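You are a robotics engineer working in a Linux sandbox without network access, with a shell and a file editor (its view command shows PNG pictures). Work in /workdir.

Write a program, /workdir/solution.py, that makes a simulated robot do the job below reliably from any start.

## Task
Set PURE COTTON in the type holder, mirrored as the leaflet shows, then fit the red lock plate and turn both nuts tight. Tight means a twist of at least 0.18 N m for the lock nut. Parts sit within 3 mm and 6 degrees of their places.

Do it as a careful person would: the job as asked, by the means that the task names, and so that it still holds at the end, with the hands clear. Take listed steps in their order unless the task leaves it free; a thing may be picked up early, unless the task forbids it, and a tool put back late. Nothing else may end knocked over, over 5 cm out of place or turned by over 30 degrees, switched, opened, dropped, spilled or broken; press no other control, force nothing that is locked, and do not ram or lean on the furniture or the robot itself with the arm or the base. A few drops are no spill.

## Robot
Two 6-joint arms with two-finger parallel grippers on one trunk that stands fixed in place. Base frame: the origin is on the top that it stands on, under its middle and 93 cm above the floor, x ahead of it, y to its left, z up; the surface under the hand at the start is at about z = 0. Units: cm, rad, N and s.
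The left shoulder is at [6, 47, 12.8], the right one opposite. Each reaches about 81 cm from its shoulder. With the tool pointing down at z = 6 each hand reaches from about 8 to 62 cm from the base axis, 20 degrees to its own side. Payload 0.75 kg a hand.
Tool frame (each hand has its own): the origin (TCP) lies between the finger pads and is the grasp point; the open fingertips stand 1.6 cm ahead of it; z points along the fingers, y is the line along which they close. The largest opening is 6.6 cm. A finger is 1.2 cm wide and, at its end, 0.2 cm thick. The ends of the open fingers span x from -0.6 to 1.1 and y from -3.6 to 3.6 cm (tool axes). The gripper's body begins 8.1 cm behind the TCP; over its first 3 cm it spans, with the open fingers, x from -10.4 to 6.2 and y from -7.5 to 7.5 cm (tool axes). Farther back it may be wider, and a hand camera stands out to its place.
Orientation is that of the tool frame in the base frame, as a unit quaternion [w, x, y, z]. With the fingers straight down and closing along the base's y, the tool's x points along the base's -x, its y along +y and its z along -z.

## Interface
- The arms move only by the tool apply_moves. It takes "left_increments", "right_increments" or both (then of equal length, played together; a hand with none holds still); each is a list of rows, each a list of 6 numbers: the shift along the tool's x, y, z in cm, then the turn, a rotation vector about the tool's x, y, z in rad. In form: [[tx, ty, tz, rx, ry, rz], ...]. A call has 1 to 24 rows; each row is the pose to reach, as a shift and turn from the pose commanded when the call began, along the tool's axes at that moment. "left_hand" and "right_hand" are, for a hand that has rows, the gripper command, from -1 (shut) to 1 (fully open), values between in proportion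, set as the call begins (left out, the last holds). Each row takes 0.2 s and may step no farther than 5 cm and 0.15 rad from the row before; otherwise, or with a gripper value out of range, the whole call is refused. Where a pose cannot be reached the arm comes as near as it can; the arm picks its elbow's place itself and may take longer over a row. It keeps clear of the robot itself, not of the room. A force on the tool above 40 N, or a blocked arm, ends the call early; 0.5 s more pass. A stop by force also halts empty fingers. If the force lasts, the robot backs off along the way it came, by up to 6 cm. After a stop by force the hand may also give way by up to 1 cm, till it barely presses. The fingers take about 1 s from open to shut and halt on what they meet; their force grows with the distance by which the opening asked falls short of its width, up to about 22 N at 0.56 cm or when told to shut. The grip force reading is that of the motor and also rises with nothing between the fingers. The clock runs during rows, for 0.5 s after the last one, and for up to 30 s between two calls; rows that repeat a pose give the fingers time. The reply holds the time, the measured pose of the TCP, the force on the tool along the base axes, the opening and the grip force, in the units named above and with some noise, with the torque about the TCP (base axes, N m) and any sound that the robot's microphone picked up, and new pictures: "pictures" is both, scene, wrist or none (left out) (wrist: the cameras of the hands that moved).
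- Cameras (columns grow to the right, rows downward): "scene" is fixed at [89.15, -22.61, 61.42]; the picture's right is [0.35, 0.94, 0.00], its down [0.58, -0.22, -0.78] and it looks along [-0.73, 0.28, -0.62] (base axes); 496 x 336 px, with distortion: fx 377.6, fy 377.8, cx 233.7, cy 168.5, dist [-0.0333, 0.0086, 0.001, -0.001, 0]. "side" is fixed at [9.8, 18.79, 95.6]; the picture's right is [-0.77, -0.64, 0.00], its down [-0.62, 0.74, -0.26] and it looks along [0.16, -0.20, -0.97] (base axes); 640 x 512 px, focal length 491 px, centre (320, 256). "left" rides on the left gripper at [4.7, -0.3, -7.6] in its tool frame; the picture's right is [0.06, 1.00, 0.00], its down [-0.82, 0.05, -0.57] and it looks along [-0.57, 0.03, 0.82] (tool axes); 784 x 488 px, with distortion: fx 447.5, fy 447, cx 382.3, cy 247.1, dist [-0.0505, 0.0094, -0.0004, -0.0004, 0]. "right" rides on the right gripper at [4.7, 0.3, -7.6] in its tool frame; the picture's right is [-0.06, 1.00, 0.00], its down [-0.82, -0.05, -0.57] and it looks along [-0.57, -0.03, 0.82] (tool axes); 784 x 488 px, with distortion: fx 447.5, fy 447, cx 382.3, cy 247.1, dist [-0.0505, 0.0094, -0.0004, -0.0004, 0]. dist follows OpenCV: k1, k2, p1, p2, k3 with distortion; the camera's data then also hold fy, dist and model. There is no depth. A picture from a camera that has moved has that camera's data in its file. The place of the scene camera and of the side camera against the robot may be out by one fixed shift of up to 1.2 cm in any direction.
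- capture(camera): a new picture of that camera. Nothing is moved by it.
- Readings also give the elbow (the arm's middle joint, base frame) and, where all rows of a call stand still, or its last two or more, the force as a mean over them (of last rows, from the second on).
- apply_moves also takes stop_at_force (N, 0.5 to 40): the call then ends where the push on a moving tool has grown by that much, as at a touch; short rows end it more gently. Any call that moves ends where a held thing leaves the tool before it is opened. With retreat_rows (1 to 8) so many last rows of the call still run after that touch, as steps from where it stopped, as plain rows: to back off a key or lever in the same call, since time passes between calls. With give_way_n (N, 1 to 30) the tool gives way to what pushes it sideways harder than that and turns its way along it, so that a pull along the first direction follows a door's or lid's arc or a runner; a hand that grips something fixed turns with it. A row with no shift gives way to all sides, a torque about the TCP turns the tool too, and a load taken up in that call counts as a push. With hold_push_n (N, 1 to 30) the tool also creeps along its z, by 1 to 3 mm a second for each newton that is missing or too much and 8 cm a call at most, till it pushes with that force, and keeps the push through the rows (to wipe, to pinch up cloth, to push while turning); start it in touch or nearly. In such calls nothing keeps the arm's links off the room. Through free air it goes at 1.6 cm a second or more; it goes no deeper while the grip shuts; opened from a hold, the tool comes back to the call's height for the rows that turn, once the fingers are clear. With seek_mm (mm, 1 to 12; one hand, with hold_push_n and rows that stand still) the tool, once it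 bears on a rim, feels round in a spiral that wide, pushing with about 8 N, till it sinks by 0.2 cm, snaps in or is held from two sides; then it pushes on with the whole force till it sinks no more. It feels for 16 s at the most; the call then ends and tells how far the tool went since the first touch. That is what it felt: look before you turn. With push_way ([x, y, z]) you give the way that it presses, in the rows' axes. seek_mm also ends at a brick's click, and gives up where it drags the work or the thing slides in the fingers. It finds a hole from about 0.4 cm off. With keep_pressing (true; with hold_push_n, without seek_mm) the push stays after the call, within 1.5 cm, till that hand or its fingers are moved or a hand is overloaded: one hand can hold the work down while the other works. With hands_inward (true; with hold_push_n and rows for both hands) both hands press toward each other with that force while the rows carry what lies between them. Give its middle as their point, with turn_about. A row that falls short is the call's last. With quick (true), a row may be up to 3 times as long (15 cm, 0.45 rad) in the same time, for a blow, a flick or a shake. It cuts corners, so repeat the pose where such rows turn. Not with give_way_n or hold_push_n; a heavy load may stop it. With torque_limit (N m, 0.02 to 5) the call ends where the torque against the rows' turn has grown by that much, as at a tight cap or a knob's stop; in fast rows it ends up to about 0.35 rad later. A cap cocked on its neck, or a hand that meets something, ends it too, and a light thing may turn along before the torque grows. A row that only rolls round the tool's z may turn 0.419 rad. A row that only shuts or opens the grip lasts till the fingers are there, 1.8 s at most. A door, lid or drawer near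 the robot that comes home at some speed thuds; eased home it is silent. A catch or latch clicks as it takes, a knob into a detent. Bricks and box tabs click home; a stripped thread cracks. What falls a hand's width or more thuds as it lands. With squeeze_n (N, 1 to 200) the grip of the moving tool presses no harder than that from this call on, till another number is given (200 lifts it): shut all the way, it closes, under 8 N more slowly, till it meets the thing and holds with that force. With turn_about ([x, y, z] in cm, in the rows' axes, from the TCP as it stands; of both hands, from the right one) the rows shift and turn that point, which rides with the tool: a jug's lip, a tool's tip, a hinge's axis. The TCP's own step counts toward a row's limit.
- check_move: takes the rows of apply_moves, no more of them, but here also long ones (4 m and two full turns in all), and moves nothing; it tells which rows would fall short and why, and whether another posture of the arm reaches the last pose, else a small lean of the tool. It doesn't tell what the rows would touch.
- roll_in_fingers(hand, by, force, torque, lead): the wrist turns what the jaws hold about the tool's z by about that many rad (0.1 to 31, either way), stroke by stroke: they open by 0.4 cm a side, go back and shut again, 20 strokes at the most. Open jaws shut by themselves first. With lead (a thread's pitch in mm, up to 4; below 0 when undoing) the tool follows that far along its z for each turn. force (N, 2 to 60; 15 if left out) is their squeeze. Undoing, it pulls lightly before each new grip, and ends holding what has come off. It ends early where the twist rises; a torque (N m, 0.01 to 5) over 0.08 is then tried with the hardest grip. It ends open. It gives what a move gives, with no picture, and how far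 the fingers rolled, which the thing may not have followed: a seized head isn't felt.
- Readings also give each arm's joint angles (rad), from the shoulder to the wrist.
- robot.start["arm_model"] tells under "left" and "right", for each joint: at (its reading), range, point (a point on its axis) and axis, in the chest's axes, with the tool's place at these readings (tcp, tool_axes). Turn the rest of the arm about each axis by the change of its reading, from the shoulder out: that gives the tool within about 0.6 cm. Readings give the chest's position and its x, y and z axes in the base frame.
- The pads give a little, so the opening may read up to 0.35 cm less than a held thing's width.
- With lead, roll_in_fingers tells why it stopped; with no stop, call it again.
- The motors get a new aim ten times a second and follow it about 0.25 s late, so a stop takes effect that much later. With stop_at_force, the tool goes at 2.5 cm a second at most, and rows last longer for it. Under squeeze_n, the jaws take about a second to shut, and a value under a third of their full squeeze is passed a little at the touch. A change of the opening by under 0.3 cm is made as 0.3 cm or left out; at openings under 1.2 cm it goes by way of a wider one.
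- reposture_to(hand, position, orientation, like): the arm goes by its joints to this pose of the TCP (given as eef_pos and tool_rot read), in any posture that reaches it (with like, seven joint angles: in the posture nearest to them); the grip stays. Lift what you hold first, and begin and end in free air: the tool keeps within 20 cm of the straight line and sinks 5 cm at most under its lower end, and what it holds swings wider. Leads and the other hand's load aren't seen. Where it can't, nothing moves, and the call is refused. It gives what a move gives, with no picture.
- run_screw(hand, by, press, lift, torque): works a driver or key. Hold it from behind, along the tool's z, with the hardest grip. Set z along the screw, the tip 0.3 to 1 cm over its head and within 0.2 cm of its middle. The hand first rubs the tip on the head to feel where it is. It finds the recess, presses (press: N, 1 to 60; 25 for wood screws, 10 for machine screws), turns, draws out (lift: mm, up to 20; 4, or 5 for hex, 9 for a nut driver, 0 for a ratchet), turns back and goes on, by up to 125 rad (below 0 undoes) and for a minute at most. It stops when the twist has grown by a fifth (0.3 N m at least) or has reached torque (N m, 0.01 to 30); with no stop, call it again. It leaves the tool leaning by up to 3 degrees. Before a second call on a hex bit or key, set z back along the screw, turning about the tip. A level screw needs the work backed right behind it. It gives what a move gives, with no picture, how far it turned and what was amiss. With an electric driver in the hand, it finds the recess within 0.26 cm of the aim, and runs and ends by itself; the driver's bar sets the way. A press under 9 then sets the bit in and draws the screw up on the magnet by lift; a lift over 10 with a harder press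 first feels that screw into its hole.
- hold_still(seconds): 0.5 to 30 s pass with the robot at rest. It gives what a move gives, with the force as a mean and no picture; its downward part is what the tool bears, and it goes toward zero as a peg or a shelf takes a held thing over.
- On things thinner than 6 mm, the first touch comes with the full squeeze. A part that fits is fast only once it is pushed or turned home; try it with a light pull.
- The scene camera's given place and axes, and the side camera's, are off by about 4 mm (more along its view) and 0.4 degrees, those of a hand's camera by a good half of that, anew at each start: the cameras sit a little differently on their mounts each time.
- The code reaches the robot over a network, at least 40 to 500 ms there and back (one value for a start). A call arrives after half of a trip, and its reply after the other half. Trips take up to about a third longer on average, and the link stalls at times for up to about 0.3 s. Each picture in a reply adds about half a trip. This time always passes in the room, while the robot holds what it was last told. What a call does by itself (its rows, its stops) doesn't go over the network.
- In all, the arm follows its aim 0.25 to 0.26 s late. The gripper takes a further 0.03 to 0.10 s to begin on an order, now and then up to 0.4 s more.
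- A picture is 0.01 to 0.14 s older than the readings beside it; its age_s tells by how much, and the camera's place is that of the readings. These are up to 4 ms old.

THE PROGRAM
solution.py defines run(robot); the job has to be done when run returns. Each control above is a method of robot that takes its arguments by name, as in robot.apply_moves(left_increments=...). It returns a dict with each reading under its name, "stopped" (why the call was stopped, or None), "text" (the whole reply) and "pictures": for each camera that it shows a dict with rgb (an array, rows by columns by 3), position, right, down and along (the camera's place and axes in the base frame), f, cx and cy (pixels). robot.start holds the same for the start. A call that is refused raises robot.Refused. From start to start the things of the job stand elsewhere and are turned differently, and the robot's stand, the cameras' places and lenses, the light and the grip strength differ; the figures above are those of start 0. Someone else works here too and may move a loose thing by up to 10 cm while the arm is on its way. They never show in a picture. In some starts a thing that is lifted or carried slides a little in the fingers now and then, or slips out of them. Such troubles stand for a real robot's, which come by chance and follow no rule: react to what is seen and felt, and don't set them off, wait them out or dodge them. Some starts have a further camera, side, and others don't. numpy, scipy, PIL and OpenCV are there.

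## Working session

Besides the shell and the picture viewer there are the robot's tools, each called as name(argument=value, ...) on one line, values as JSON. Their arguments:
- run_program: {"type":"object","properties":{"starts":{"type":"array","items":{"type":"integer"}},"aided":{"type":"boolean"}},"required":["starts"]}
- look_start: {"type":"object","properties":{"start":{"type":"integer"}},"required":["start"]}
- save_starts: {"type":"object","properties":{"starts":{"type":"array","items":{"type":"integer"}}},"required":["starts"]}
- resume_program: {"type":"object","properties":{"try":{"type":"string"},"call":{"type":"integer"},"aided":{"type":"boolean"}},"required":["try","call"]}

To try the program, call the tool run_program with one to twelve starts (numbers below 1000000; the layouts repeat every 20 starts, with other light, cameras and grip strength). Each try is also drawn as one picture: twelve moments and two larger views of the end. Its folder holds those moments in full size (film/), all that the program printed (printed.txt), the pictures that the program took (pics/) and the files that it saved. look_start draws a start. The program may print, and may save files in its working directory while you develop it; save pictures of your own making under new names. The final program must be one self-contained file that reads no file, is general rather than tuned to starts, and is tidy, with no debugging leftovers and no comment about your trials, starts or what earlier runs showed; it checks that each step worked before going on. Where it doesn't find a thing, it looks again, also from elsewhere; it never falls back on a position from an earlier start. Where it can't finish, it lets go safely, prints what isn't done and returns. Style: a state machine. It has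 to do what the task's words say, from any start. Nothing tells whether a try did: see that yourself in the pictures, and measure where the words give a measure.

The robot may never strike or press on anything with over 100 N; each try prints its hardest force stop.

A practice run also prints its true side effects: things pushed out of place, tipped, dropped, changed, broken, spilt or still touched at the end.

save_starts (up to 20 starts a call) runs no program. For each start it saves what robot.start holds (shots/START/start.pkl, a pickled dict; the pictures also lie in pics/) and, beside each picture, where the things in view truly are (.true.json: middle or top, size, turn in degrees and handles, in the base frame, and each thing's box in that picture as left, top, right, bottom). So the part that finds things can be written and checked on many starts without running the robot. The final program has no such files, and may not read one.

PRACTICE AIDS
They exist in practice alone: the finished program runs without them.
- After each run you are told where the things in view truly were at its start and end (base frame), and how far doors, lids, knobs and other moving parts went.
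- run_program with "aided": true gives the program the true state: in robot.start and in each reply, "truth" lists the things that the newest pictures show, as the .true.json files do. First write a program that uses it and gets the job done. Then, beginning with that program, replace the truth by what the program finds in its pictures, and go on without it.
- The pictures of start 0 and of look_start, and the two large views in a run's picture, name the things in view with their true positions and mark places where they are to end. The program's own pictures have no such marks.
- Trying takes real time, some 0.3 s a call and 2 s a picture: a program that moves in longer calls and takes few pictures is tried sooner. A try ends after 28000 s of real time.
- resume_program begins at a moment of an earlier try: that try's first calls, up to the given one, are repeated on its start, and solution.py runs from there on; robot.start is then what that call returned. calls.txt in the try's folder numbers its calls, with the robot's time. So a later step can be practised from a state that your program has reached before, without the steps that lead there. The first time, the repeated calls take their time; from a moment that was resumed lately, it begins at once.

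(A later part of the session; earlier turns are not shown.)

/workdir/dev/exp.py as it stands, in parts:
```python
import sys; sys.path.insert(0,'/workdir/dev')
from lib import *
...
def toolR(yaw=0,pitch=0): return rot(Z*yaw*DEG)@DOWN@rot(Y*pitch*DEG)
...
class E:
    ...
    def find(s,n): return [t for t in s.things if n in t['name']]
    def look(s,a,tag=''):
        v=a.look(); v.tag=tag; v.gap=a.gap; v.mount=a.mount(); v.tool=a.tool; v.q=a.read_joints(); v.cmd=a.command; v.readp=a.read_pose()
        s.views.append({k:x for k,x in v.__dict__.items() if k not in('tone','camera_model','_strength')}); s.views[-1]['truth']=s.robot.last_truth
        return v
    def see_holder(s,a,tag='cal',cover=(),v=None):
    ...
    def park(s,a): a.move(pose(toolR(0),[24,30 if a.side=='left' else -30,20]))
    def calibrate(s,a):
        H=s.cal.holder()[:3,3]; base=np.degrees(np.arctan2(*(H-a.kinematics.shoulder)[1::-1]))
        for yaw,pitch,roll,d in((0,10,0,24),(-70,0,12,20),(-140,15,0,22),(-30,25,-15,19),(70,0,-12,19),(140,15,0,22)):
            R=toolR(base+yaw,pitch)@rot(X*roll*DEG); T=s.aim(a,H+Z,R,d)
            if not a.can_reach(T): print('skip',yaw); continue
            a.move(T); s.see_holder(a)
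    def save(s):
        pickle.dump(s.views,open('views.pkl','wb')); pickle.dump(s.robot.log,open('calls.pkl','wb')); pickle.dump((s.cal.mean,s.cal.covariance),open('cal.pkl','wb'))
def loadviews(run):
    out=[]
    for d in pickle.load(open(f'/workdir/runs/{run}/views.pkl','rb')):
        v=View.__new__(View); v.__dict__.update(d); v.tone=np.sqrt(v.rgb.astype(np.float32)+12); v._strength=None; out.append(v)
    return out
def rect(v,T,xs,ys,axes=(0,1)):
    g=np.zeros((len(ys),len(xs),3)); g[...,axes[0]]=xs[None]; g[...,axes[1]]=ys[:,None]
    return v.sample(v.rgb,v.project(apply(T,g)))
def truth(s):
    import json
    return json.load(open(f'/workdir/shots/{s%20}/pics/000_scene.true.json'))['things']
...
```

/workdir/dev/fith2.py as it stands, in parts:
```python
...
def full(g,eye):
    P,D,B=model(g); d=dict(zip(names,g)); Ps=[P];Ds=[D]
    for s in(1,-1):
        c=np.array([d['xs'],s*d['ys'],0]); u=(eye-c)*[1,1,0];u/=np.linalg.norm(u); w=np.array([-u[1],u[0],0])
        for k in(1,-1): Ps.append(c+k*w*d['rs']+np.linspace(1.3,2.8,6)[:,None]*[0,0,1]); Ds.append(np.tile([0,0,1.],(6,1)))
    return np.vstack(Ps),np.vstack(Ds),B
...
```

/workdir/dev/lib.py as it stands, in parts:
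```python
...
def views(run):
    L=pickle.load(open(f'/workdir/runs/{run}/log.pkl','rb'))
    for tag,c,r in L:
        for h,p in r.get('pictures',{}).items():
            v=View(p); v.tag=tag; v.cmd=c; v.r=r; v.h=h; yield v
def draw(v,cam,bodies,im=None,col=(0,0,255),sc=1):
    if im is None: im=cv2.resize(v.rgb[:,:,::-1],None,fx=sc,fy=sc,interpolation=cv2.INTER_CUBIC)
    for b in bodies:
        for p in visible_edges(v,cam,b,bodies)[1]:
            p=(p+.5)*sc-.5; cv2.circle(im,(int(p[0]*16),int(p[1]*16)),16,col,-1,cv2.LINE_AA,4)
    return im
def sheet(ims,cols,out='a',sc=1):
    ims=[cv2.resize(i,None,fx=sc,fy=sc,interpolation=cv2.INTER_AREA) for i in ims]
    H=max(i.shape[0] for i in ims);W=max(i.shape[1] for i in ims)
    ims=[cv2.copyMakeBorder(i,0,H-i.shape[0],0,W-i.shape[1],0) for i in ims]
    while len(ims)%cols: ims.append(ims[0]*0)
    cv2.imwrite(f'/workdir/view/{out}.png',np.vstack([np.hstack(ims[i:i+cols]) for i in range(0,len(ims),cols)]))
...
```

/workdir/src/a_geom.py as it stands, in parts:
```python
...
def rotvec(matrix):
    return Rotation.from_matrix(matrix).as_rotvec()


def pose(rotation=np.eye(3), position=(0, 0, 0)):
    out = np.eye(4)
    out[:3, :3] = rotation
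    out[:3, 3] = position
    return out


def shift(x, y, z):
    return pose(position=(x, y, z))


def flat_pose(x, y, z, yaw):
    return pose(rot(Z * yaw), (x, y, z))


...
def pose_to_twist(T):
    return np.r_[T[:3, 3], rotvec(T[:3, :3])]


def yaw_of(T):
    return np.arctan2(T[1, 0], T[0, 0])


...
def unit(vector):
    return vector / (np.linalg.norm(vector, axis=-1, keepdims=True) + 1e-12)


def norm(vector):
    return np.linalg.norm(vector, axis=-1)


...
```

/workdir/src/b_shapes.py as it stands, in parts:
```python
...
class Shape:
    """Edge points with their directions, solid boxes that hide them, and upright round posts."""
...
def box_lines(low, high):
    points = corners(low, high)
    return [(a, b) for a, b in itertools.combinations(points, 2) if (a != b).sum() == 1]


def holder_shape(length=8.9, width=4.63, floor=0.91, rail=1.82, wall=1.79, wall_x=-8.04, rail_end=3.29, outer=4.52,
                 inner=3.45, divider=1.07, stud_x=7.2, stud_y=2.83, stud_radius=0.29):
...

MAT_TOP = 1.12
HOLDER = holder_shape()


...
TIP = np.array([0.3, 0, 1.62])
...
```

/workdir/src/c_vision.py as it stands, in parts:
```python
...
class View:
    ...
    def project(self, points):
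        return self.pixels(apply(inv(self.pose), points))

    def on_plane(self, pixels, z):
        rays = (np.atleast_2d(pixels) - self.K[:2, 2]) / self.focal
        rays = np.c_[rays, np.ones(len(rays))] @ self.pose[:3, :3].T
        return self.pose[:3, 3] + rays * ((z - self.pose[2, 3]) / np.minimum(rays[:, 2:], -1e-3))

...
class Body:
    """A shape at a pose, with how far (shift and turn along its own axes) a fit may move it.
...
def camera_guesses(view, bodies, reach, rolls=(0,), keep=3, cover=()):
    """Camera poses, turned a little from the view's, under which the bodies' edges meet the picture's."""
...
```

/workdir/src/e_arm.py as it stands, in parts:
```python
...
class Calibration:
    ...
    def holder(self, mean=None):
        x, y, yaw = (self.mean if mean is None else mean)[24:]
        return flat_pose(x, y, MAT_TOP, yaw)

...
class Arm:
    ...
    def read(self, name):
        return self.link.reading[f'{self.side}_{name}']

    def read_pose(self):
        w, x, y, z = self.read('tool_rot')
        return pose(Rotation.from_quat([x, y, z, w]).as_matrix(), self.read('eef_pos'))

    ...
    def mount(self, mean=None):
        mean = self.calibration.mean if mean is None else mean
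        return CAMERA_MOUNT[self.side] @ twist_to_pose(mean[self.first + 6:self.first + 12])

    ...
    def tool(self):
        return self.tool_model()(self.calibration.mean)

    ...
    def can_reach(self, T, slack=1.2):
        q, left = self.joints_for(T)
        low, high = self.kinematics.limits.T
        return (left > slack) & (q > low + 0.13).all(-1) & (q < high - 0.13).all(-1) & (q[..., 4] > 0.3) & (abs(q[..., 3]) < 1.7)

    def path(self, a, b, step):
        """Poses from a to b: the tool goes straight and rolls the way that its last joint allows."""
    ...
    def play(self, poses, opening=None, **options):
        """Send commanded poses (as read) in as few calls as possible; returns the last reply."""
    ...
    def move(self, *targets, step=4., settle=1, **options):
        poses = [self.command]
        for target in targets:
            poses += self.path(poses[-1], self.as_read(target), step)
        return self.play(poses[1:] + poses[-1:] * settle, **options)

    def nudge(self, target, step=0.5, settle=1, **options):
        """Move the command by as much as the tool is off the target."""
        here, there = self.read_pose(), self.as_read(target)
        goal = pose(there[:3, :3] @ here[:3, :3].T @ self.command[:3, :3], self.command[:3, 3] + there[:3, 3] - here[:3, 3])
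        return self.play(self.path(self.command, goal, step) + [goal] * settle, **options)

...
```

View /workdir/view/a.png

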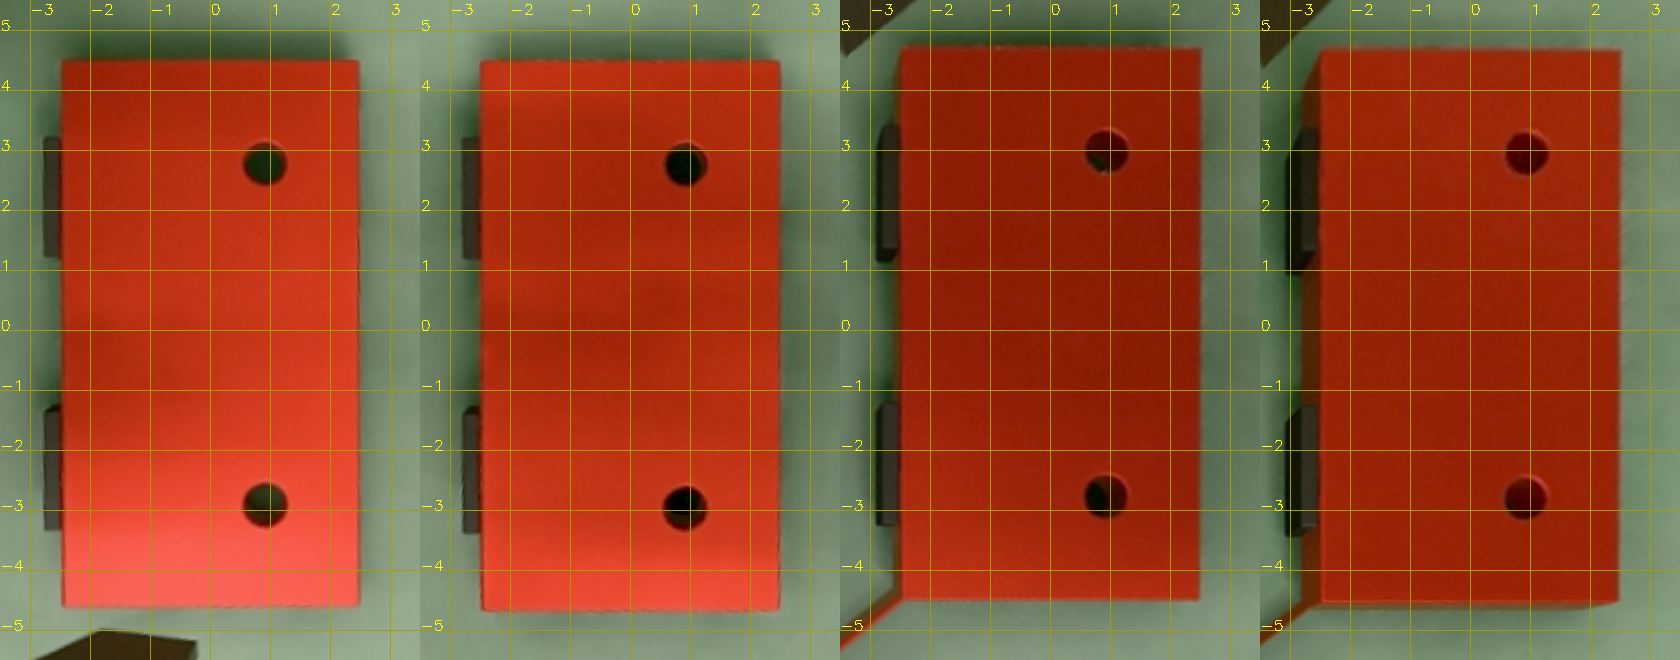

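View /workdir/view/b.png

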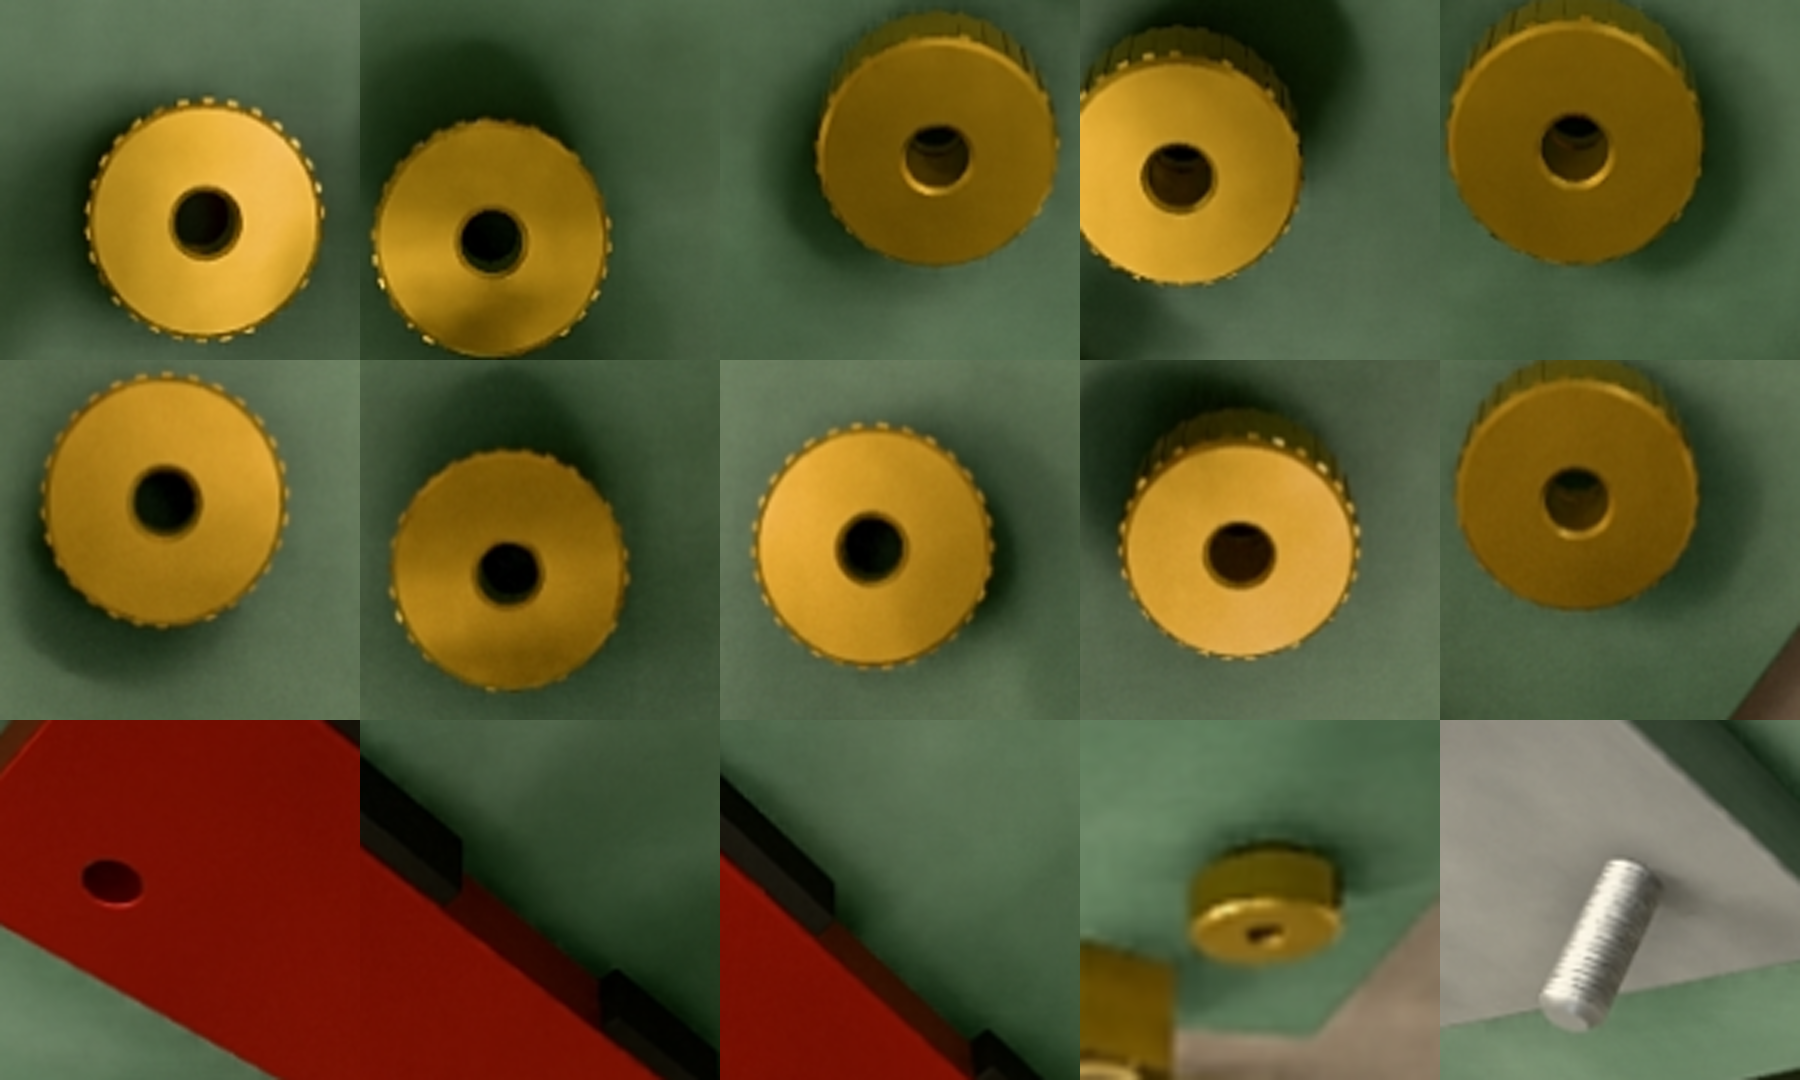

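```bash
cd /workdir; python3 - <<'EOF'
s=open('src/b_shapes.py').read()
s=s.replace('''MAT_TOP = 1.12
HOLDER = holder_shape()
''','''def arc(x, y, half_width, half_height, first, last):
    angles = np.linspace(first, last, 25) * DEG
    return list(zip(x + half_width * np.cos(angles), y + half_height * np.sin(angles)))


def glyph_picture(strokes, per_cm):
    """A type's face, 3 cm square with y running down the rows: 1 on the raised strokes, 0 elsewhere."""
    picture = np.zeros((300, 300), np.uint8)
    for line in strokes:
        line = np.array(line, float)
        side = unit(np.gradient(line, axis=0))[:, ::-1] * (0.145, -0.145)
        for quad in np.stack([line[:-1] + side[:-1], line[1:] + side[1:], line[1:] - side[1:], line[:-1] - side[:-1]], 1):
            cv2.fillConvexPoly(picture, np.int32(np.round(quad * 1600 + 149.5 * 16)), 1, cv2.LINE_8, 4)
    picture[:60] = picture[240:] = 0
    return cv2.resize(picture.astype(np.float32), (3 * per_cm,) * 2, interpolation=cv2.INTER_AREA)


class Kind:
    """What is known about one sort of part. Its frame lies in the middle of its foot."""

    def __init__(self, name, size, shape, period=2 * np.pi):
        self.name, self.size, self.shape, self.period = name, np.array(size), shape, period
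        self.low, self.high = self.size * (-0.5, -0.5, 0), self.size * (0.5, 0.5, 1)
        self.middle = self.size * (0, 0, 0.5)


def type_kind(name, width, strokes, period=2 * np.pi):
    low, high = (-width / 2, -TYPE_BODY / 2, 0), (width / 2, TYPE_BODY / 2, TYPE_SHOULDER)
    lines = box_lines(low, high)
    for contour in cv2.findContours(glyph_picture(strokes, 100).astype(np.uint8), cv2.RETR_LIST, cv2.CHAIN_APPROX_NONE)[0]:
        points = (cv2.approxPolyDP(contour, 1.5, True)[:, 0] - 149.5) / 100
        points = np.c_[points, np.full(len(points), TYPE_HEIGHT)]
        lines += [(a, b) for a, b in zip(points, np.roll(points, 1, 0)) if norm(a - b) > 0.1]
    kind = Kind(name, (width, TYPE_BODY, TYPE_HEIGHT), Shape(lines, [(low, high)], spacing=0.2), period)
    kind.glyph = glyph_picture(strokes, 40)
    return kind


def plate_kind(half_width=2.45, half_length=4.5, height=0.9, pad=2.75):
    boxes = [((-half_width, -half_length, 0), (half_width, half_length, height))]
    lines = box_lines(*boxes[0]) + [((-pad, s * 1.25, 0.85), (-pad, s * 3.25, 0.85)) for s in (1, -1)]
    holes = [((PLATE_HOLE_X, s * STUD[1], height), 0.36, 16) for s in (1, -1)]
    return Kind('lock plate', (2 * half_width, 2 * half_length, height), Shape(lines, boxes, holes))


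def nut_kind(radius=1.23, height=1.3):
    boxes = [((-x, -y, 0), (x, y, height - 0.05)) for x, y in ((1.15, 0.4), (0.86, 0.86), (0.4, 1.15))]
    rings = [((0, 0, height - 0.06), radius, 40), ((0, 0, 0.06), radius, 28), ((0, 0, height), 0.33, 16)]
    return Kind('lock nut', (2.5, 2.5, height), Shape([], boxes, rings, [(0, 0, radius, 0.2, height - 0.2)]), 1e-6)


MAT_TOP = 1.12
HOLDER = holder_shape()
FLOOR, RAIL, WALL_X, ROW_Y, STUD = 0.91, 1.82, -8.04, 2.26, (7.2, 2.81, 3.1)
TYPE_BODY, TYPE_SHOULDER, TYPE_HEIGHT, PLATE_HOLE_X = 2.2, 2.12, 2.3, 0.9
PLATE, NUT = plate_kind(), nut_kind()

# The mirrored glyphs, as the middle lines of their strokes.
TYPES = {kind.name: kind for kind in [
    type_kind('diamond', 2.1, [[(-0.355 + d, 0.36 + d), (0.355 + d, -0.36 + d)] for d in (-0.255, -0.085, 0.085, 0.255)], np.pi),
    type_kind('E', 1.6, [[(0.5, -0.9), (0.5, 0.9)], [(-0.65, 0.75), (0.5, 0.75)], [(-0.52, 0), (0.5, 0)],
                         [(-0.65, -0.75), (0.5, -0.75)]]),
    type_kind('R', 1.8, [[(0.6, -0.9), (0.6, 0.9)], [(0.6, 0.75)] + arc(-0.22, 0.365, 0.385, 0.385, 90, 270) + [(0.6, -0.02)],
                         [(0.03, -0.05), (-0.68, -1.0)]]),
    type_kind('U', 2.0, [[(-0.69, 0.9)] + arc(0, -0.15, 0.69, 0.6, 180, 360) + [(0.69, 0.9)]]),
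    type_kind('P', 1.7, [[(0.55, -0.9), (0.55, 0.9)], [(0.55, 0.75)] + arc(-0.13, 0.33, 0.42, 0.42, 90, 270) + [(0.55, -0.09)]]),
    type_kind('N', 1.9, [[(-0.65, -0.9), (-0.65, 0.9)], [(0.65, -0.9), (0.65, 0.9)], [(-0.63, -0.87), (0.63, 0.87)]], np.pi),
    type_kind('O', 2.0, [arc(0, 0, 0.73, 0.75, -10, 190), arc(0, 0, 0.73, 0.75, 170, 370)], np.pi),
    type_kind('T', 1.7, [[(-0.7, 0.75), (0.7, 0.75)], [(0, -0.9), (0, 0.75)]]),
    type_kind('C', 1.8, [arc(-0.06, 0, 0.69, 0.75, -135, 135)])]}

# Each row from the holder's end wall toward the studs, and the side of the holder that it is on.
ROWS = [(['diamond', 'E', 'R', 'U', 'P', 'diamond'], 1), (list('NOTTOC'), -1)]
''')
open('src/b_shapes.py','w').write(s)
EOF
cd dev; cat > t9.py <<'EOF'
from exp import *
V=loadviews('005_start13'); th=truth(13)
def kind(n): return TYPES['diamond'] if 'diamond' in n else TYPES[n[7].upper()] if 'type' in n else PLATE if 'plate' in n else NUT
ims=[];im2=[]
for v in V:
    if v.tag in('cal','gripper'): continue
    c=v.on_plane(np.array([382,150.]),3.4)[0]
    t=min([t for t in th if t['name']==v.tag],key=lambda t:norm(np.array(t['centre'])-c))
    if t['tilt']: continue
    k=kind(v.tag)
    b=Body(k.shape,flat_pose(*t['centre'][:2],1.12,t['yaw']*DEG),np.array([.5,.5,.3,.005,.005,.05]))
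    best=None
    for g in camera_guesses(v,[b],24,keep=3):
        bb=Body(k.shape,v.pose@inv(g)@b.pose,b.spread); bb.pose=flat_pose(*bb.pose[:2,3],1.12,yaw_of(bb.pose)); fit(v,[bb],None,(6,4,3,2))
        if best is None or bb.score>best.score: best=bb
    b=best
    print(v.tag,v.side,'%.2f'%b.score,b.count,b.pose[:3,3]-[*t['centre'][:2],1.12],'%.1f'%(yaw_of(b.pose)/DEG-t['yaw']),b.error)
    if 'type' in v.tag:
        xs=np.arange(-1.5,1.5,1/80)+1/160; im=np.ascontiguousarray(rect(v,b.pose@shift(0,0,2.3),xs,xs[::-1])[:,:,::-1])
        for p in k.shape.points[k.shape.points[:,2]>2.]: cv2.circle(im,(int(((p[0]+1.5)*80-.5)*16),int(((1.5-p[1])*80-.5)*16)),20,(0,0,255),-1,cv2.LINE_AA,4)
        ims.append(im)
    else:
        im=draw(v,v.pose,[b],sc=2); c=(v.project(b.pose[:3,3]+Z*.6)*2).astype(int); r=300 if k is PLATE else 110
        im2.append(cv2.resize(cv2.copyMakeBorder(im,r,r,r,r,0)[c[1]:c[1]+2*r,c[0]:c[0]+2*r],(360,360),interpolation=cv2.INTER_AREA))
sheet(ims,6,'a'); sheet(im2,5,'b')
EOF
python3 t9.py
```

```text
diamond type left 0.97 62 [-0.22  0.16  0.12] -0.2 [0.01 0.02 0.12 0.   0.   0.01]
diamond type left 0.94 62 [-0.36  0.24 -0.09] -0.4 [0.02 0.02 0.13 0.   0.   0.02]
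letter o type left 0.90 101 [-0.33  0.09  0.24] 0.0 [0.01 0.01 0.1  0.   0.   0.02]
letter o type left 0.95 144 [-0.34  0.1   0.27] 0.1 [0.03 0.02 0.06 0.   0.   0.01]
letter t type left 0.93 68 [-0.32  0.17  0.18] -0.2 [0.01 0.02 0.13 0.   0.   0.01]
letter t type left 0.94 76 [-0.42  0.18  0.06] -0.3 [0.02 0.02 0.13 0.   0.   0.01]
letter c type left 0.85 78 [-0.28  0.07  0.3 ] -0.6 [0.02 0.01 0.12 0.   0.   0.02]
letter c type left 0.89 89 [-0.41  0.13  0.2 ] -0.6 [0.01 0.02 0.11 0.   0.   0.02]
lock plate left 0.96 162 [-0.32 -0.    0.24] -0.4 [0.01 0.01 0.03 0.   0.   0.  ]
lock plate left 0.96 160 [-0.3  -0.01  0.25] -0.5 [0.01 0.01 0.03 0.   0.   0.  ]
lock plate left 0.84 201 [-0.25 -0.07  0.28] -0.3 [0.01 0.01 0.04 0.   0.   0.  ]
lock plate left 0.89 224 [-0.25 -0.09  0.16] -0.5 [0.02 0.01 0.03 0.   0.   0.  ]
lock plate left 0.83 219 [-0.3  -0.07  0.16] -0.7 [0.03 0.02 0.03 0.   0.   0.  ]
lock nut left 0.81 74 [-0.43  0.15 -0.17] 0.0 [0.01 0.01 0.1  0.   0.   0.05]
lock nut left 0.78 74 [-0.3   0.14  0.39] -0.1 [0.01 0.02 0.12 0.   0.   0.05]
lock nut left 0.79 82 [-0.36  0.06  0.44] 0.5 [0.01 0.04 0.1  0.   0.   0.05]
lock nut left 0.81 83 [-0.42  0.04  0.13] -0.5 [0.01 0.04 0.09 0.   0.   0.05]
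lock nut left 0.73 83 [-0.28  0.11  0.23] -0.1 [0.03 0.01 0.09 0.   0.   0.05]
letter e type right 0.98 84 [-0.2   0.24  0.12] -0.5 [0.02 0.01 0.11 0.   0.   0.01]
letter e type right 0.96 92 [-0.15  0.28  0.12] -0.7 [0.02 0.01 0.11 0.   0.   0.01]
letter r type right 0.92 93 [-0.14  0.2   0.11] -0.1 [0.01 0.02 0.11 0.   0.   0.01]
letter r type right 0.92 104 [-0.11  0.27  0.14] -0.2 [0.01 0.01 0.11 0.   0.   0.01]
letter u type right 0.90 89 [-0.18  0.25 -0.05] 0.1 [0.01 0.02 0.11 0.   0.   0.02]
letter u type right 0.91 100 [-0.13  0.31 -0.07] 0.3 [0.01 0.02 0.11 0.   0.   0.01]
letter p type right 0.94 90 [-0.24  0.34  0.18] -0.2 [0.01 0.02 0.12 0.   0.   0.01]
letter p type right 0.97 79 [-0.28  0.35  0.19] -0.2 [0.01 0.02 0.12 0.   0.   0.01]
letter n type right 0.95 103 [-0.21  0.37  0.11] 0.0 [0.01 0.02 0.11 0.   0.   0.01]
letter n type right 0.90 147 [-0.12  0.45  0.08] 0.6 [0.05 0.01 0.06 0.   0.   0.01]
letter t type right 0.97 68 [-0.13  0.21  0.04] -0.0 [0.01 0.02 0.13 0.   0.   0.01]
letter t type right 0.94 79 [-0.1   0.26  0.08] 0.1 [0.01 0.02 0.12 0.   0.   0.01]
letter o type right 0.91 90 [-0.14  0.31  0.14] -0.4 [0.02 0.01 0.1  0.   0.   0.02]
letter o type right 0.93 100 [-0.05  0.31  0.19] -0.3 [0.02 0.01 0.1  0.   0.   0.02]
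lock nut right 0.61 76 [-0.15  0.34  0.15] 0.1 [0.02 0.01 0.12 0.   0.   0.05]
lock nut right 0.81 74 [-0.07  0.33  0.45] -0.0 [0.01 0.01 0.1  0.   0.   0.05]
lock nut right 0.70 78 [-0.15  0.37  0.12] -0.1 [0.01 0.01 0.11 0.   0.   0.05]
lock nut right 0.85 82 [-0.24  0.5  -0.2 ] 0.0 [0.02 0.03 0.09 0.   0.   0.05]
lock nut right 0.71 82 [-0.15  0.39  0.27] 0.1 [0.03 0.04 0.11 0.   0.   0.05]
```

View /workdir/view/a.png

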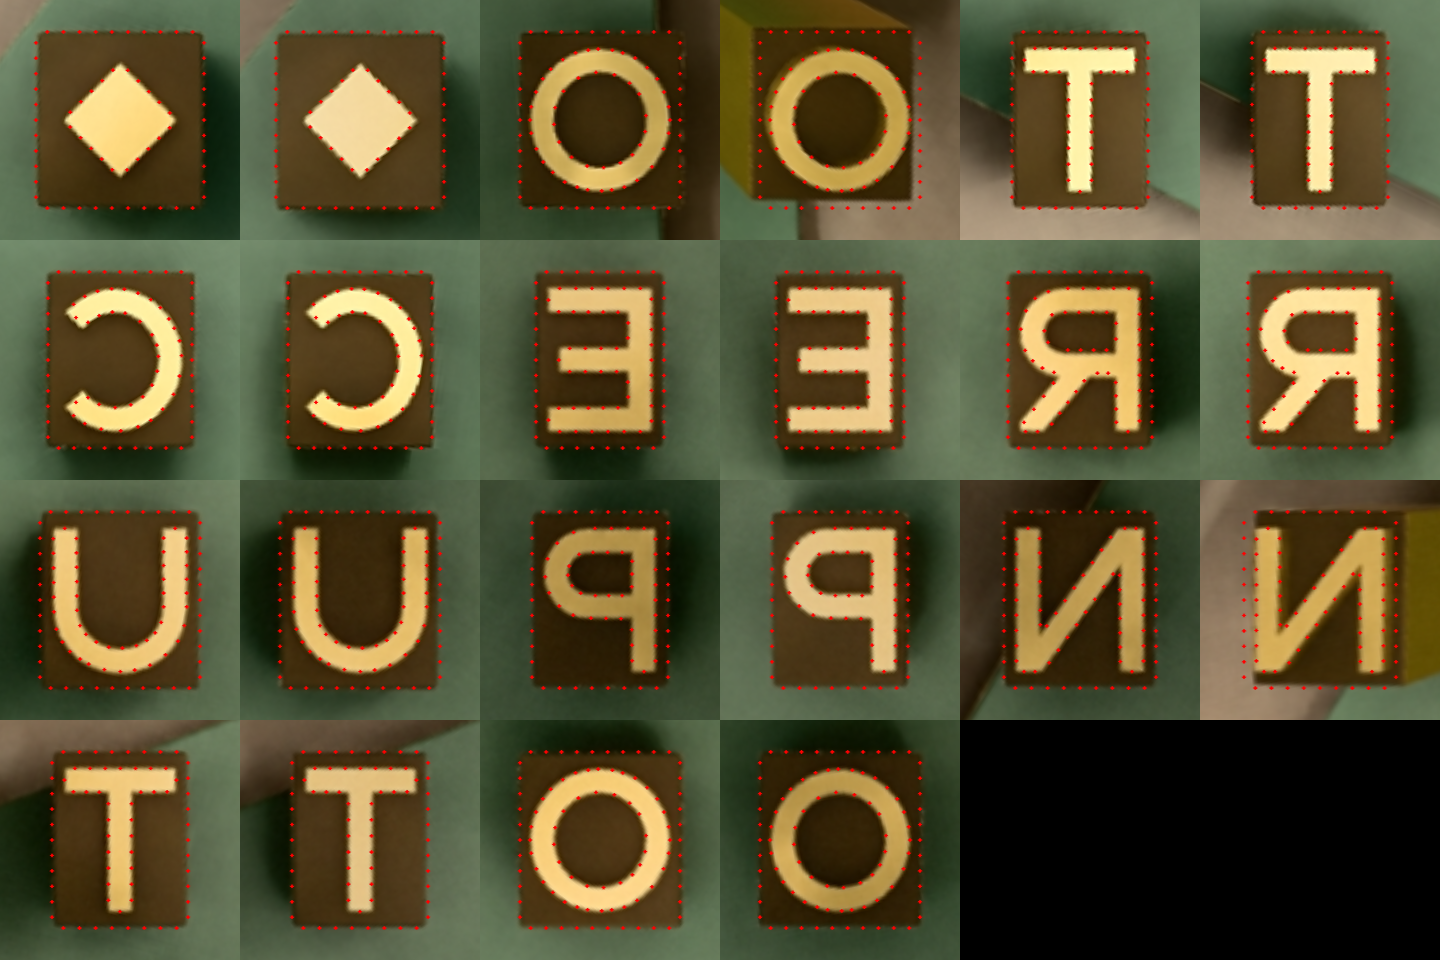

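View /workdir/view/b.png

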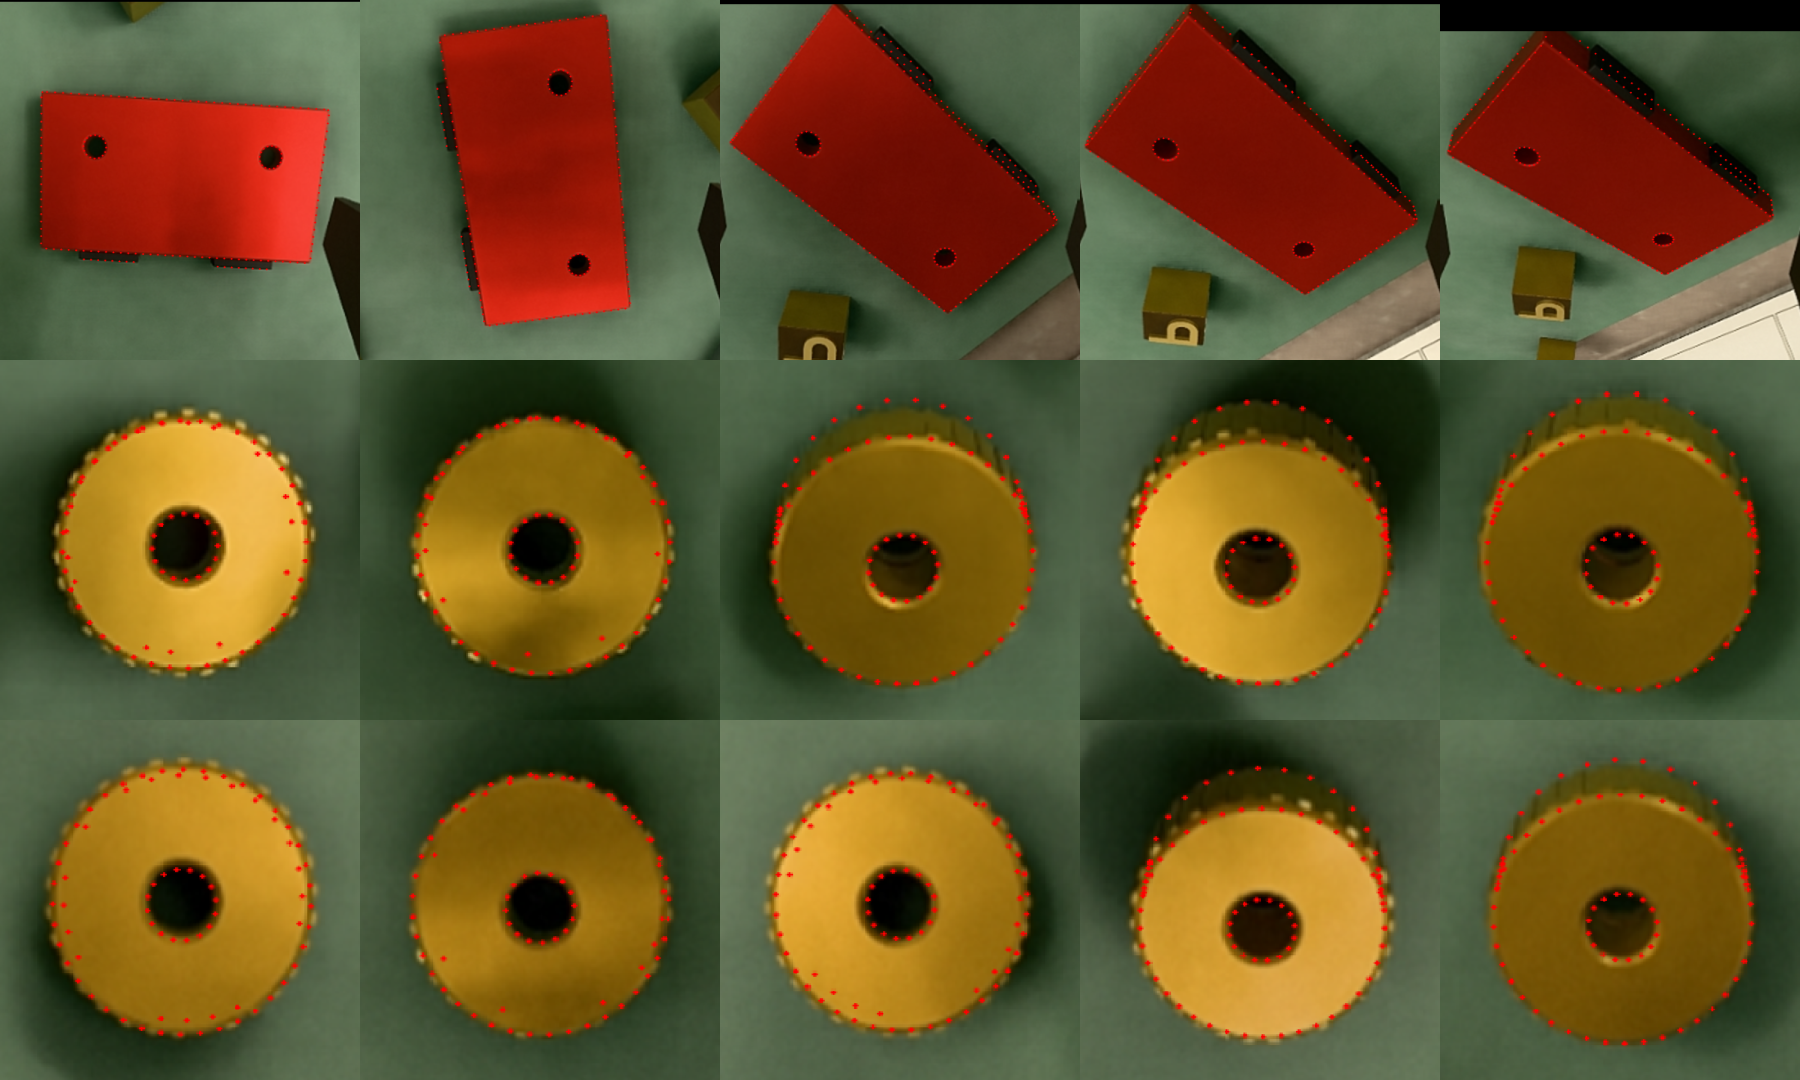

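```bash
cd /workdir; python3 - <<'EOF'
s=open('src/b_shapes.py').read()
s=s.replace('''    boxes = [((-x, -y, 0), (x, y, height - 0.05)) for x, y in ((1.15, 0.4), (0.86, 0.86), (0.4, 1.15))]
    rings = [((0, 0, height - 0.06), radius, 40), ((0, 0, 0.06), radius, 28), ((0, 0, height), 0.33, 16)]''',
'''    boxes = [((-x, -y, 0), (x, y, height - 0.05)) for x, y in arc(0, 0, radius, radius, 0, 90)[2::4]]
    rings = [((0, 0, height - 0.06), radius, 40), ((0, 0, 0.12), radius, 28), ((0, 0, height), 0.355, 16)]''')
open('src/b_shapes.py','w').write(s)
EOF
cat >> dev/exp.py <<'EOF'
def kind(n): return TYPES['diamond'] if 'diamond' in n else TYPES[n[7].upper()] if 'type' in n else PLATE if 'plate' in n else NUT
def grip_pose(flip,pitch,h): return shift(0,0,h+.53*abs(np.sin(pitch*DEG)))@pose(toolR(180*flip,pitch))@shift(*-TIP)
def st(a,tag,target=None,r=None):
    T=a.tool; s=f"{tag} t={a.link.reading['time']:.1f} F={a.read('contact_force')} gap={a.gap} gf={a.read('grip_force')} lag={(a.read_pose()[:3,3]-a.command[:3,3])}"
    if target is not None: s+=f" err={T[:3,3]-target[:3,3]} {rotvec(T[:3,:3]@target[:3,:3].T)/DEG}"
    print(s,a.link.reading.get('stopped') or '')
def refine(v,k,T,spread,reach=24,cover=()):
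    b=Body(k.shape,T,spread); best=None
    for g in camera_guesses(v,[b],reach,keep=3,cover=cover):
        M=v.pose@inv(g)@T; bb=Body(k.shape,pose(T[:3,:3],np.r_[M[:2,3],T[2,3]]),spread); fit(v,[bb],None,(6,4,3,2),cover=cover)
        if best is None or bb.score>best.score: best=bb
    return best
EOF
cat > solution.py <<'EOF'
import sys; sys.path.insert(0,'/workdir/dev')
from exp import *
def run(robot):
    e=E(robot); L,a=e.arms['left'],e.arms['right']; rng=np.random.default_rng(0)
    try:
        e.park(L); e.calibrate(a)
        T=e.cal.holder()@shift(-4,0,5)@grip_pose(0,0,1.15)
        a.move(T); st(a,'hover',T)
        for i in range(4): a.play([a.command]); st(a,'stay',T)
        for i in range(24):
            if i%3==0: T=shift(*rng.normal(0,.15,2),0)@T
            a.nudge(T,settle=0 if i<12 else 2); st(a,f'nudge{i%3}',T)
        for i in range(6):
            T=shift(0,0,-.3)@T; a.play([shift(0,0,-.3)@a.command]); st(a,'down',T)
        x=WALL_X; placed=[]
        for name,off in(('letter n',0),('letter o',0),('letter t',.2),('letter t',-.15)):
            t=sorted(e.find(name),key=lambda t:t['centre'][1])[0]
            if name=='letter n': t=e.find('letter e')[0]
            if len(placed)==3: t=e.find('letter u')[0]
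            k=kind(t['name']); P=flat_pose(*t['centre'][:2],MAT_TOP,t['yaw']*DEG)
            S=shift(x+k.size[0]/2+.03,-ROW_Y,FLOOR); x+=k.size[0]+.03
            opts=[(abs(p)+5*f,f,p) for f in(0,1) for p in(0,-10,10,-20,20) if a.can_reach(np.array([M@shift(0,0,z)@grip_pose(f,p,1.15) for M in(P,e.cal.holder()@S) for z in(0,5)])).all()]
            _,f,p=min(opts); G=grip_pose(f,p,1.15); print('---',t['name'],f,p)
            a.move(shift(0,0,5)@a.tool,shift(0,0,7)@P@G,shift(0,0,2.6)@P@G,opening=4.2); st(a,'over',shift(0,0,2.6)@P@G)
            b=refine(e.look(a,'over'),k,P,np.array([.5,.5,.15,.005,.005,.05])); print(b.score,b.pose[:3,3]-P[:3,3]); P=b.pose
            a.nudge(P@G,step=1); st(a,'at',P@G)
            a.nudge(P@G); st(a,'at',P@G)
            a.play([a.command]*5,opening=0); st(a,'shut',P@G)
            held=inv(a.tool)@P; held[1,3]=0
            a.move(shift(0,0,5)@a.tool); st(a,'up')
            v=e.look(a,'held'); b=Body(k.shape,inv(a.mount())@held,np.array([.3,.1,.3,.03,.1,.03]),True); fit(v,[b],None,(14,8,4,2,2))
            print('held',b.score,pose_to_twist(inv(held)@a.mount()@b.pose)*[1,1,1,57,57,57],b.error); e.views[-1]['held']=b.pose
            held=a.mount()@b.pose
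            T=e.cal.holder()@shift(.15,off,1.3)@S@inv(held); a.move(shift(0,0,3)@T,T); st(a,'above',T)
            def see(tag):
                v=e.look(a,tag); b.spread=np.array([.1,.03,.1,.01,.03,.01]); fit(v,[b],None,(6,3,2)); e.views[-1]['held']=b.pose
                sc,cam,_=e.see_holder(a,tag,[b]+[Body(kk.shape,e.cal.holder()@SS) for kk,SS in placed],v)
                rel=inv(S)@inv(e.views[-1]['holder'])@cam@b.pose; print('   rel',pose_to_twist(rel)*[1,1,1,57,57,57],'%.2f'%b.score)
                return rel
            for i in range(3):
                rel=see('above'); H=a.tool@inv(a.mount()@inv(b.pose@inv(rel))@np.eye(4)) if 0 else a.tool@a.mount()@b.pose@inv(rel)
                T=H@shift(.15,off,1.2)@inv(a.mount()@b.pose); a.nudge(T); st(a,'servo',T)
            see('above')
            for i in range(5):
                a.play([shift(0,0,-.3)@a.command]); T=shift(0,0,-.3)@T; st(a,'down',T); rel=see('down')
            if rel[2,3]>.6:
                print('BLOCKED'); d=e.cal.holder()[:3,1]*-np.sign(rel[1,3])*.08
                for i in range(3): a.play([shift(*d)@a.command]); st(a,'side'); rel=see('side')
                a.play([shift(0,0,-.4)@a.command]); st(a,'down'); see('down')
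            a.play([shift(*-.3*e.cal.holder()[:3,0])@a.command]); st(a,'slide'); see('slide')
            a.play([a.command]*3,opening=3.2); st(a,'open'); e.look(a,'open')
            a.move(shift(0,0,4)@a.tool); e.look(a,'after'); placed.append((k,S))
    finally: e.save()
EOF
```

```text
(no output)
```

run_program(starts=[13], aided=true)

```text
start 13: the program ran to its end; ended at 182 s after 186 calls; force stops 0; side effects: none; picture: runs/006_start13/film.png
truly, at the start (base frame, cm): type holder middle [25.7, -2.6, 2.7], turned -32.0 degrees; diamond type middle [17.9, 11.5, 2.3], turned 39.0 degrees; letter e type middle [22.3, -15.6, 2.3], turned 88.0 degrees; letter r type middle [20.5, -22.5, 2.3], turned -12.0 degrees; letter u type middle [31.9, -15.6, 2.3], turned 150.0 degrees; letter p type middle [43.4, -3.7, 2.3], turned -55.0 degrees; diamond type middle [31.5, -29.9, 1.1], turned 13.0 degrees; letter n type middle [48.6, -10.4, 2.3], turned -151.0 degrees; letter o type middle [48.3, 11.1, 2.3], turned -2.0 degrees; letter t type middle [19.6, -26.5, 2.3], turned 159.0 degrees; letter t type middle [27.0, 18.1, 2.3], turned -154.0 degrees; letter o type middle [43.9, -24.9, 2.3], turned -114.0 degrees; letter c type middle [37.2, 10.5, 2.3], turned 103.0 degrees; lock plate middle [42.0, 2.5, 1.6], turned -90.0 degrees; lock nut middle [45.6, -20.0, 1.8], turned 175.0 degrees; lock nut middle [41.6, 11.9, 1.8], turned 146.0 degrees
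truly, at the end (base frame, cm): type holder middle [25.7, -2.6, 2.7], turned -32.0 degrees; diamond type middle [17.9, 11.5, 2.3], turned 39.0 degrees; letter e type middle [18.6, -0.8, 3.3], turned -32.0 degrees; letter r type middle [20.5, -22.5, 2.3], turned -12.0 degrees; letter u type middle [23.2, -3.7, 3.3], turned -33.0 degrees; letter p type middle [43.4, -3.7, 2.3], turned -55.0 degrees; diamond type middle [31.5, -29.9, 1.1], turned 13.0 degrees; letter n type middle [48.6, -10.4, 2.3], turned -151.0 degrees; letter o type middle [48.3, 11.1, 2.3], turned -2.0 degrees; letter t type middle [21.7, -2.6, 3.6], turned -32.0 degrees; letter t type middle [27.0, 18.1, 2.3], turned -154.0 degrees; letter o type middle [37.5, -21.5, 2.3], turned -112.0 degrees; letter c type middle [37.2, 10.5, 2.3], turned 103.0 degrees; lock plate middle [42.0, 2.5, 1.6], turned -90.0 degrees; lock nut middle [45.6, -20.0, 1.8], turned 175.0 degrees; lock nut middle [41.6, 11.9, 1.8], turned 146.0 degrees
=[2.2, 3.6, 3.1] gap=2.15 gf=22.9 lag=[0.28 0.12 0.69] err=[-0.   -0.03 -0.08] [-0.07 -0.06 -0.08] 
above right reach 10 0 score 0.81 True miss [-0.04 -0.03 -0.01 -0.06 -0.   -0.25] holder [ 25.43  -2.53 -31.83]
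   rel [ 0.13 -0.17  1.1  -0.1  -0.23 -0.13] 0.77
servo t=171.4 F=[0.3, -1.9, 2.6] gap=2.15 gf=23.0 lag=[0.22 0.11 0.55] err=[-0.06 -0.01 -0.14] [-0.32 -0.12 -0.13] 
above right reach 10 0 score 0.78 True miss [-0.04  0.01  0.01  0.03  0.05 -0.2 ] holder [ 25.43  -2.54 -31.78]
   rel [ 0.13 -0.19  1.08 -0.1  -0.05 -0.21] 0.74
servo t=172.5 F=[-0.8, -3.9, 0.7] gap=2.15 gf=22.6 lag=[0.16 0.11 0.4 ] err=[-0.05 -0.   -0.15] [-0.11  0.01 -0.21] 
above right reach 10 0 score 0.78 True miss [-0.05 -0.01 -0.01 -0.07  0.02 -0.23] holder [ 25.43  -2.55 -31.73]
   rel [ 0.09 -0.2   1.06 -0.14 -0.06 -0.24] 0.73
down t=173.4 F=[2.5, 6.3, 4.6] gap=2.15 gf=23.1 lag=[0.19 0.17 0.56] err=[-0.02  0.05  0.01] [ 0.32 -0.13  0.2 ] 
down right reach 10 0 score 0.76 True miss [-0.02  0.02  0.02  0.03 -0.1  -0.2 ] holder [ 25.42  -2.55 -31.69]
   rel [ 0.11 -0.12  0.9   0.28  0.02 -0.04] 0.71
down t=174.3 F=[1.6, 4.5, 4.9] gap=2.15 gf=23.0 lag=[0.2  0.2  0.77] err=[-0.01  0.07  0.22] [ 0.53 -0.21  0.23] 
down right reach 10 0 score 0.79 True miss [-0.    0.01  0.02  0.07 -0.07 -0.13] holder [ 25.42  -2.55 -31.68]
   rel [ 0.08 -0.05  0.81  0.55  0.41 -0.  ] 0.72
down t=175.2 F=[2.3, 3.7, 4.7] gap=2.15 gf=22.7 lag=[0.19 0.22 0.86] err=[-0.02  0.08  0.31] [ 0.53 -0.21  0.24] 
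down right reach 10 0 score 0.79 True miss [-0.03  0.01 -0.01 -0.    0.04 -0.07] holder [ 25.42  -2.56 -31.66]
   rel [ 0.04 -0.05  0.65  0.61  0.44  0.02] 0.69
down t=176.1 F=[-0.7, -3.8, 3.1] gap=2.15 gf=23.3 lag=[0.2  0.24 0.74] err=[-0.01  0.1   0.19] [ 0.53 -0.22  0.25] 
down right reach 10 0 score 0.78 True miss [-0.03 -0.02  0.01 -0.06 -0.05 -0.17] holder [ 25.42  -2.56 -31.63]
   rel [ 0.03 -0.05  0.21  0.46  0.4   0.02] 0.58
down t=177.1 F=[2.4, 4.9, 11.5] gap=2.15 gf=22.8 lag=[0.2  0.24 1.04] err=[-0.01  0.09  0.49] [ 0.52 -0.22  0.28] 
down right reach 10 0 score 0.76 True miss [-0.03 -0.02  0.01 -0.06 -0.04 -0.17] holder [ 25.42  -2.57 -31.61]
   rel [ 0.02 -0.04  0.22  0.47  0.42  0.01] 0.58
slide t=178.0 F=[1.3, -1.4, 11.8] gap=2.15 gf=23.0 lag=[0.46 0.09 1.04] 
slide right reach 10 0 score 0.77 True miss [-0.03 -0.01  0.01  0.05 -0.01 -0.2 ] holder [ 25.42  -2.57 -31.58]
   rel [ 0.   -0.04  0.23  0.4   0.44  0.04] 0.58
open t=180.4 F=[2.4, 6.0, 1.5] gap=3.2 gf=0.1 lag=[0.48 0.16 1.06]
```

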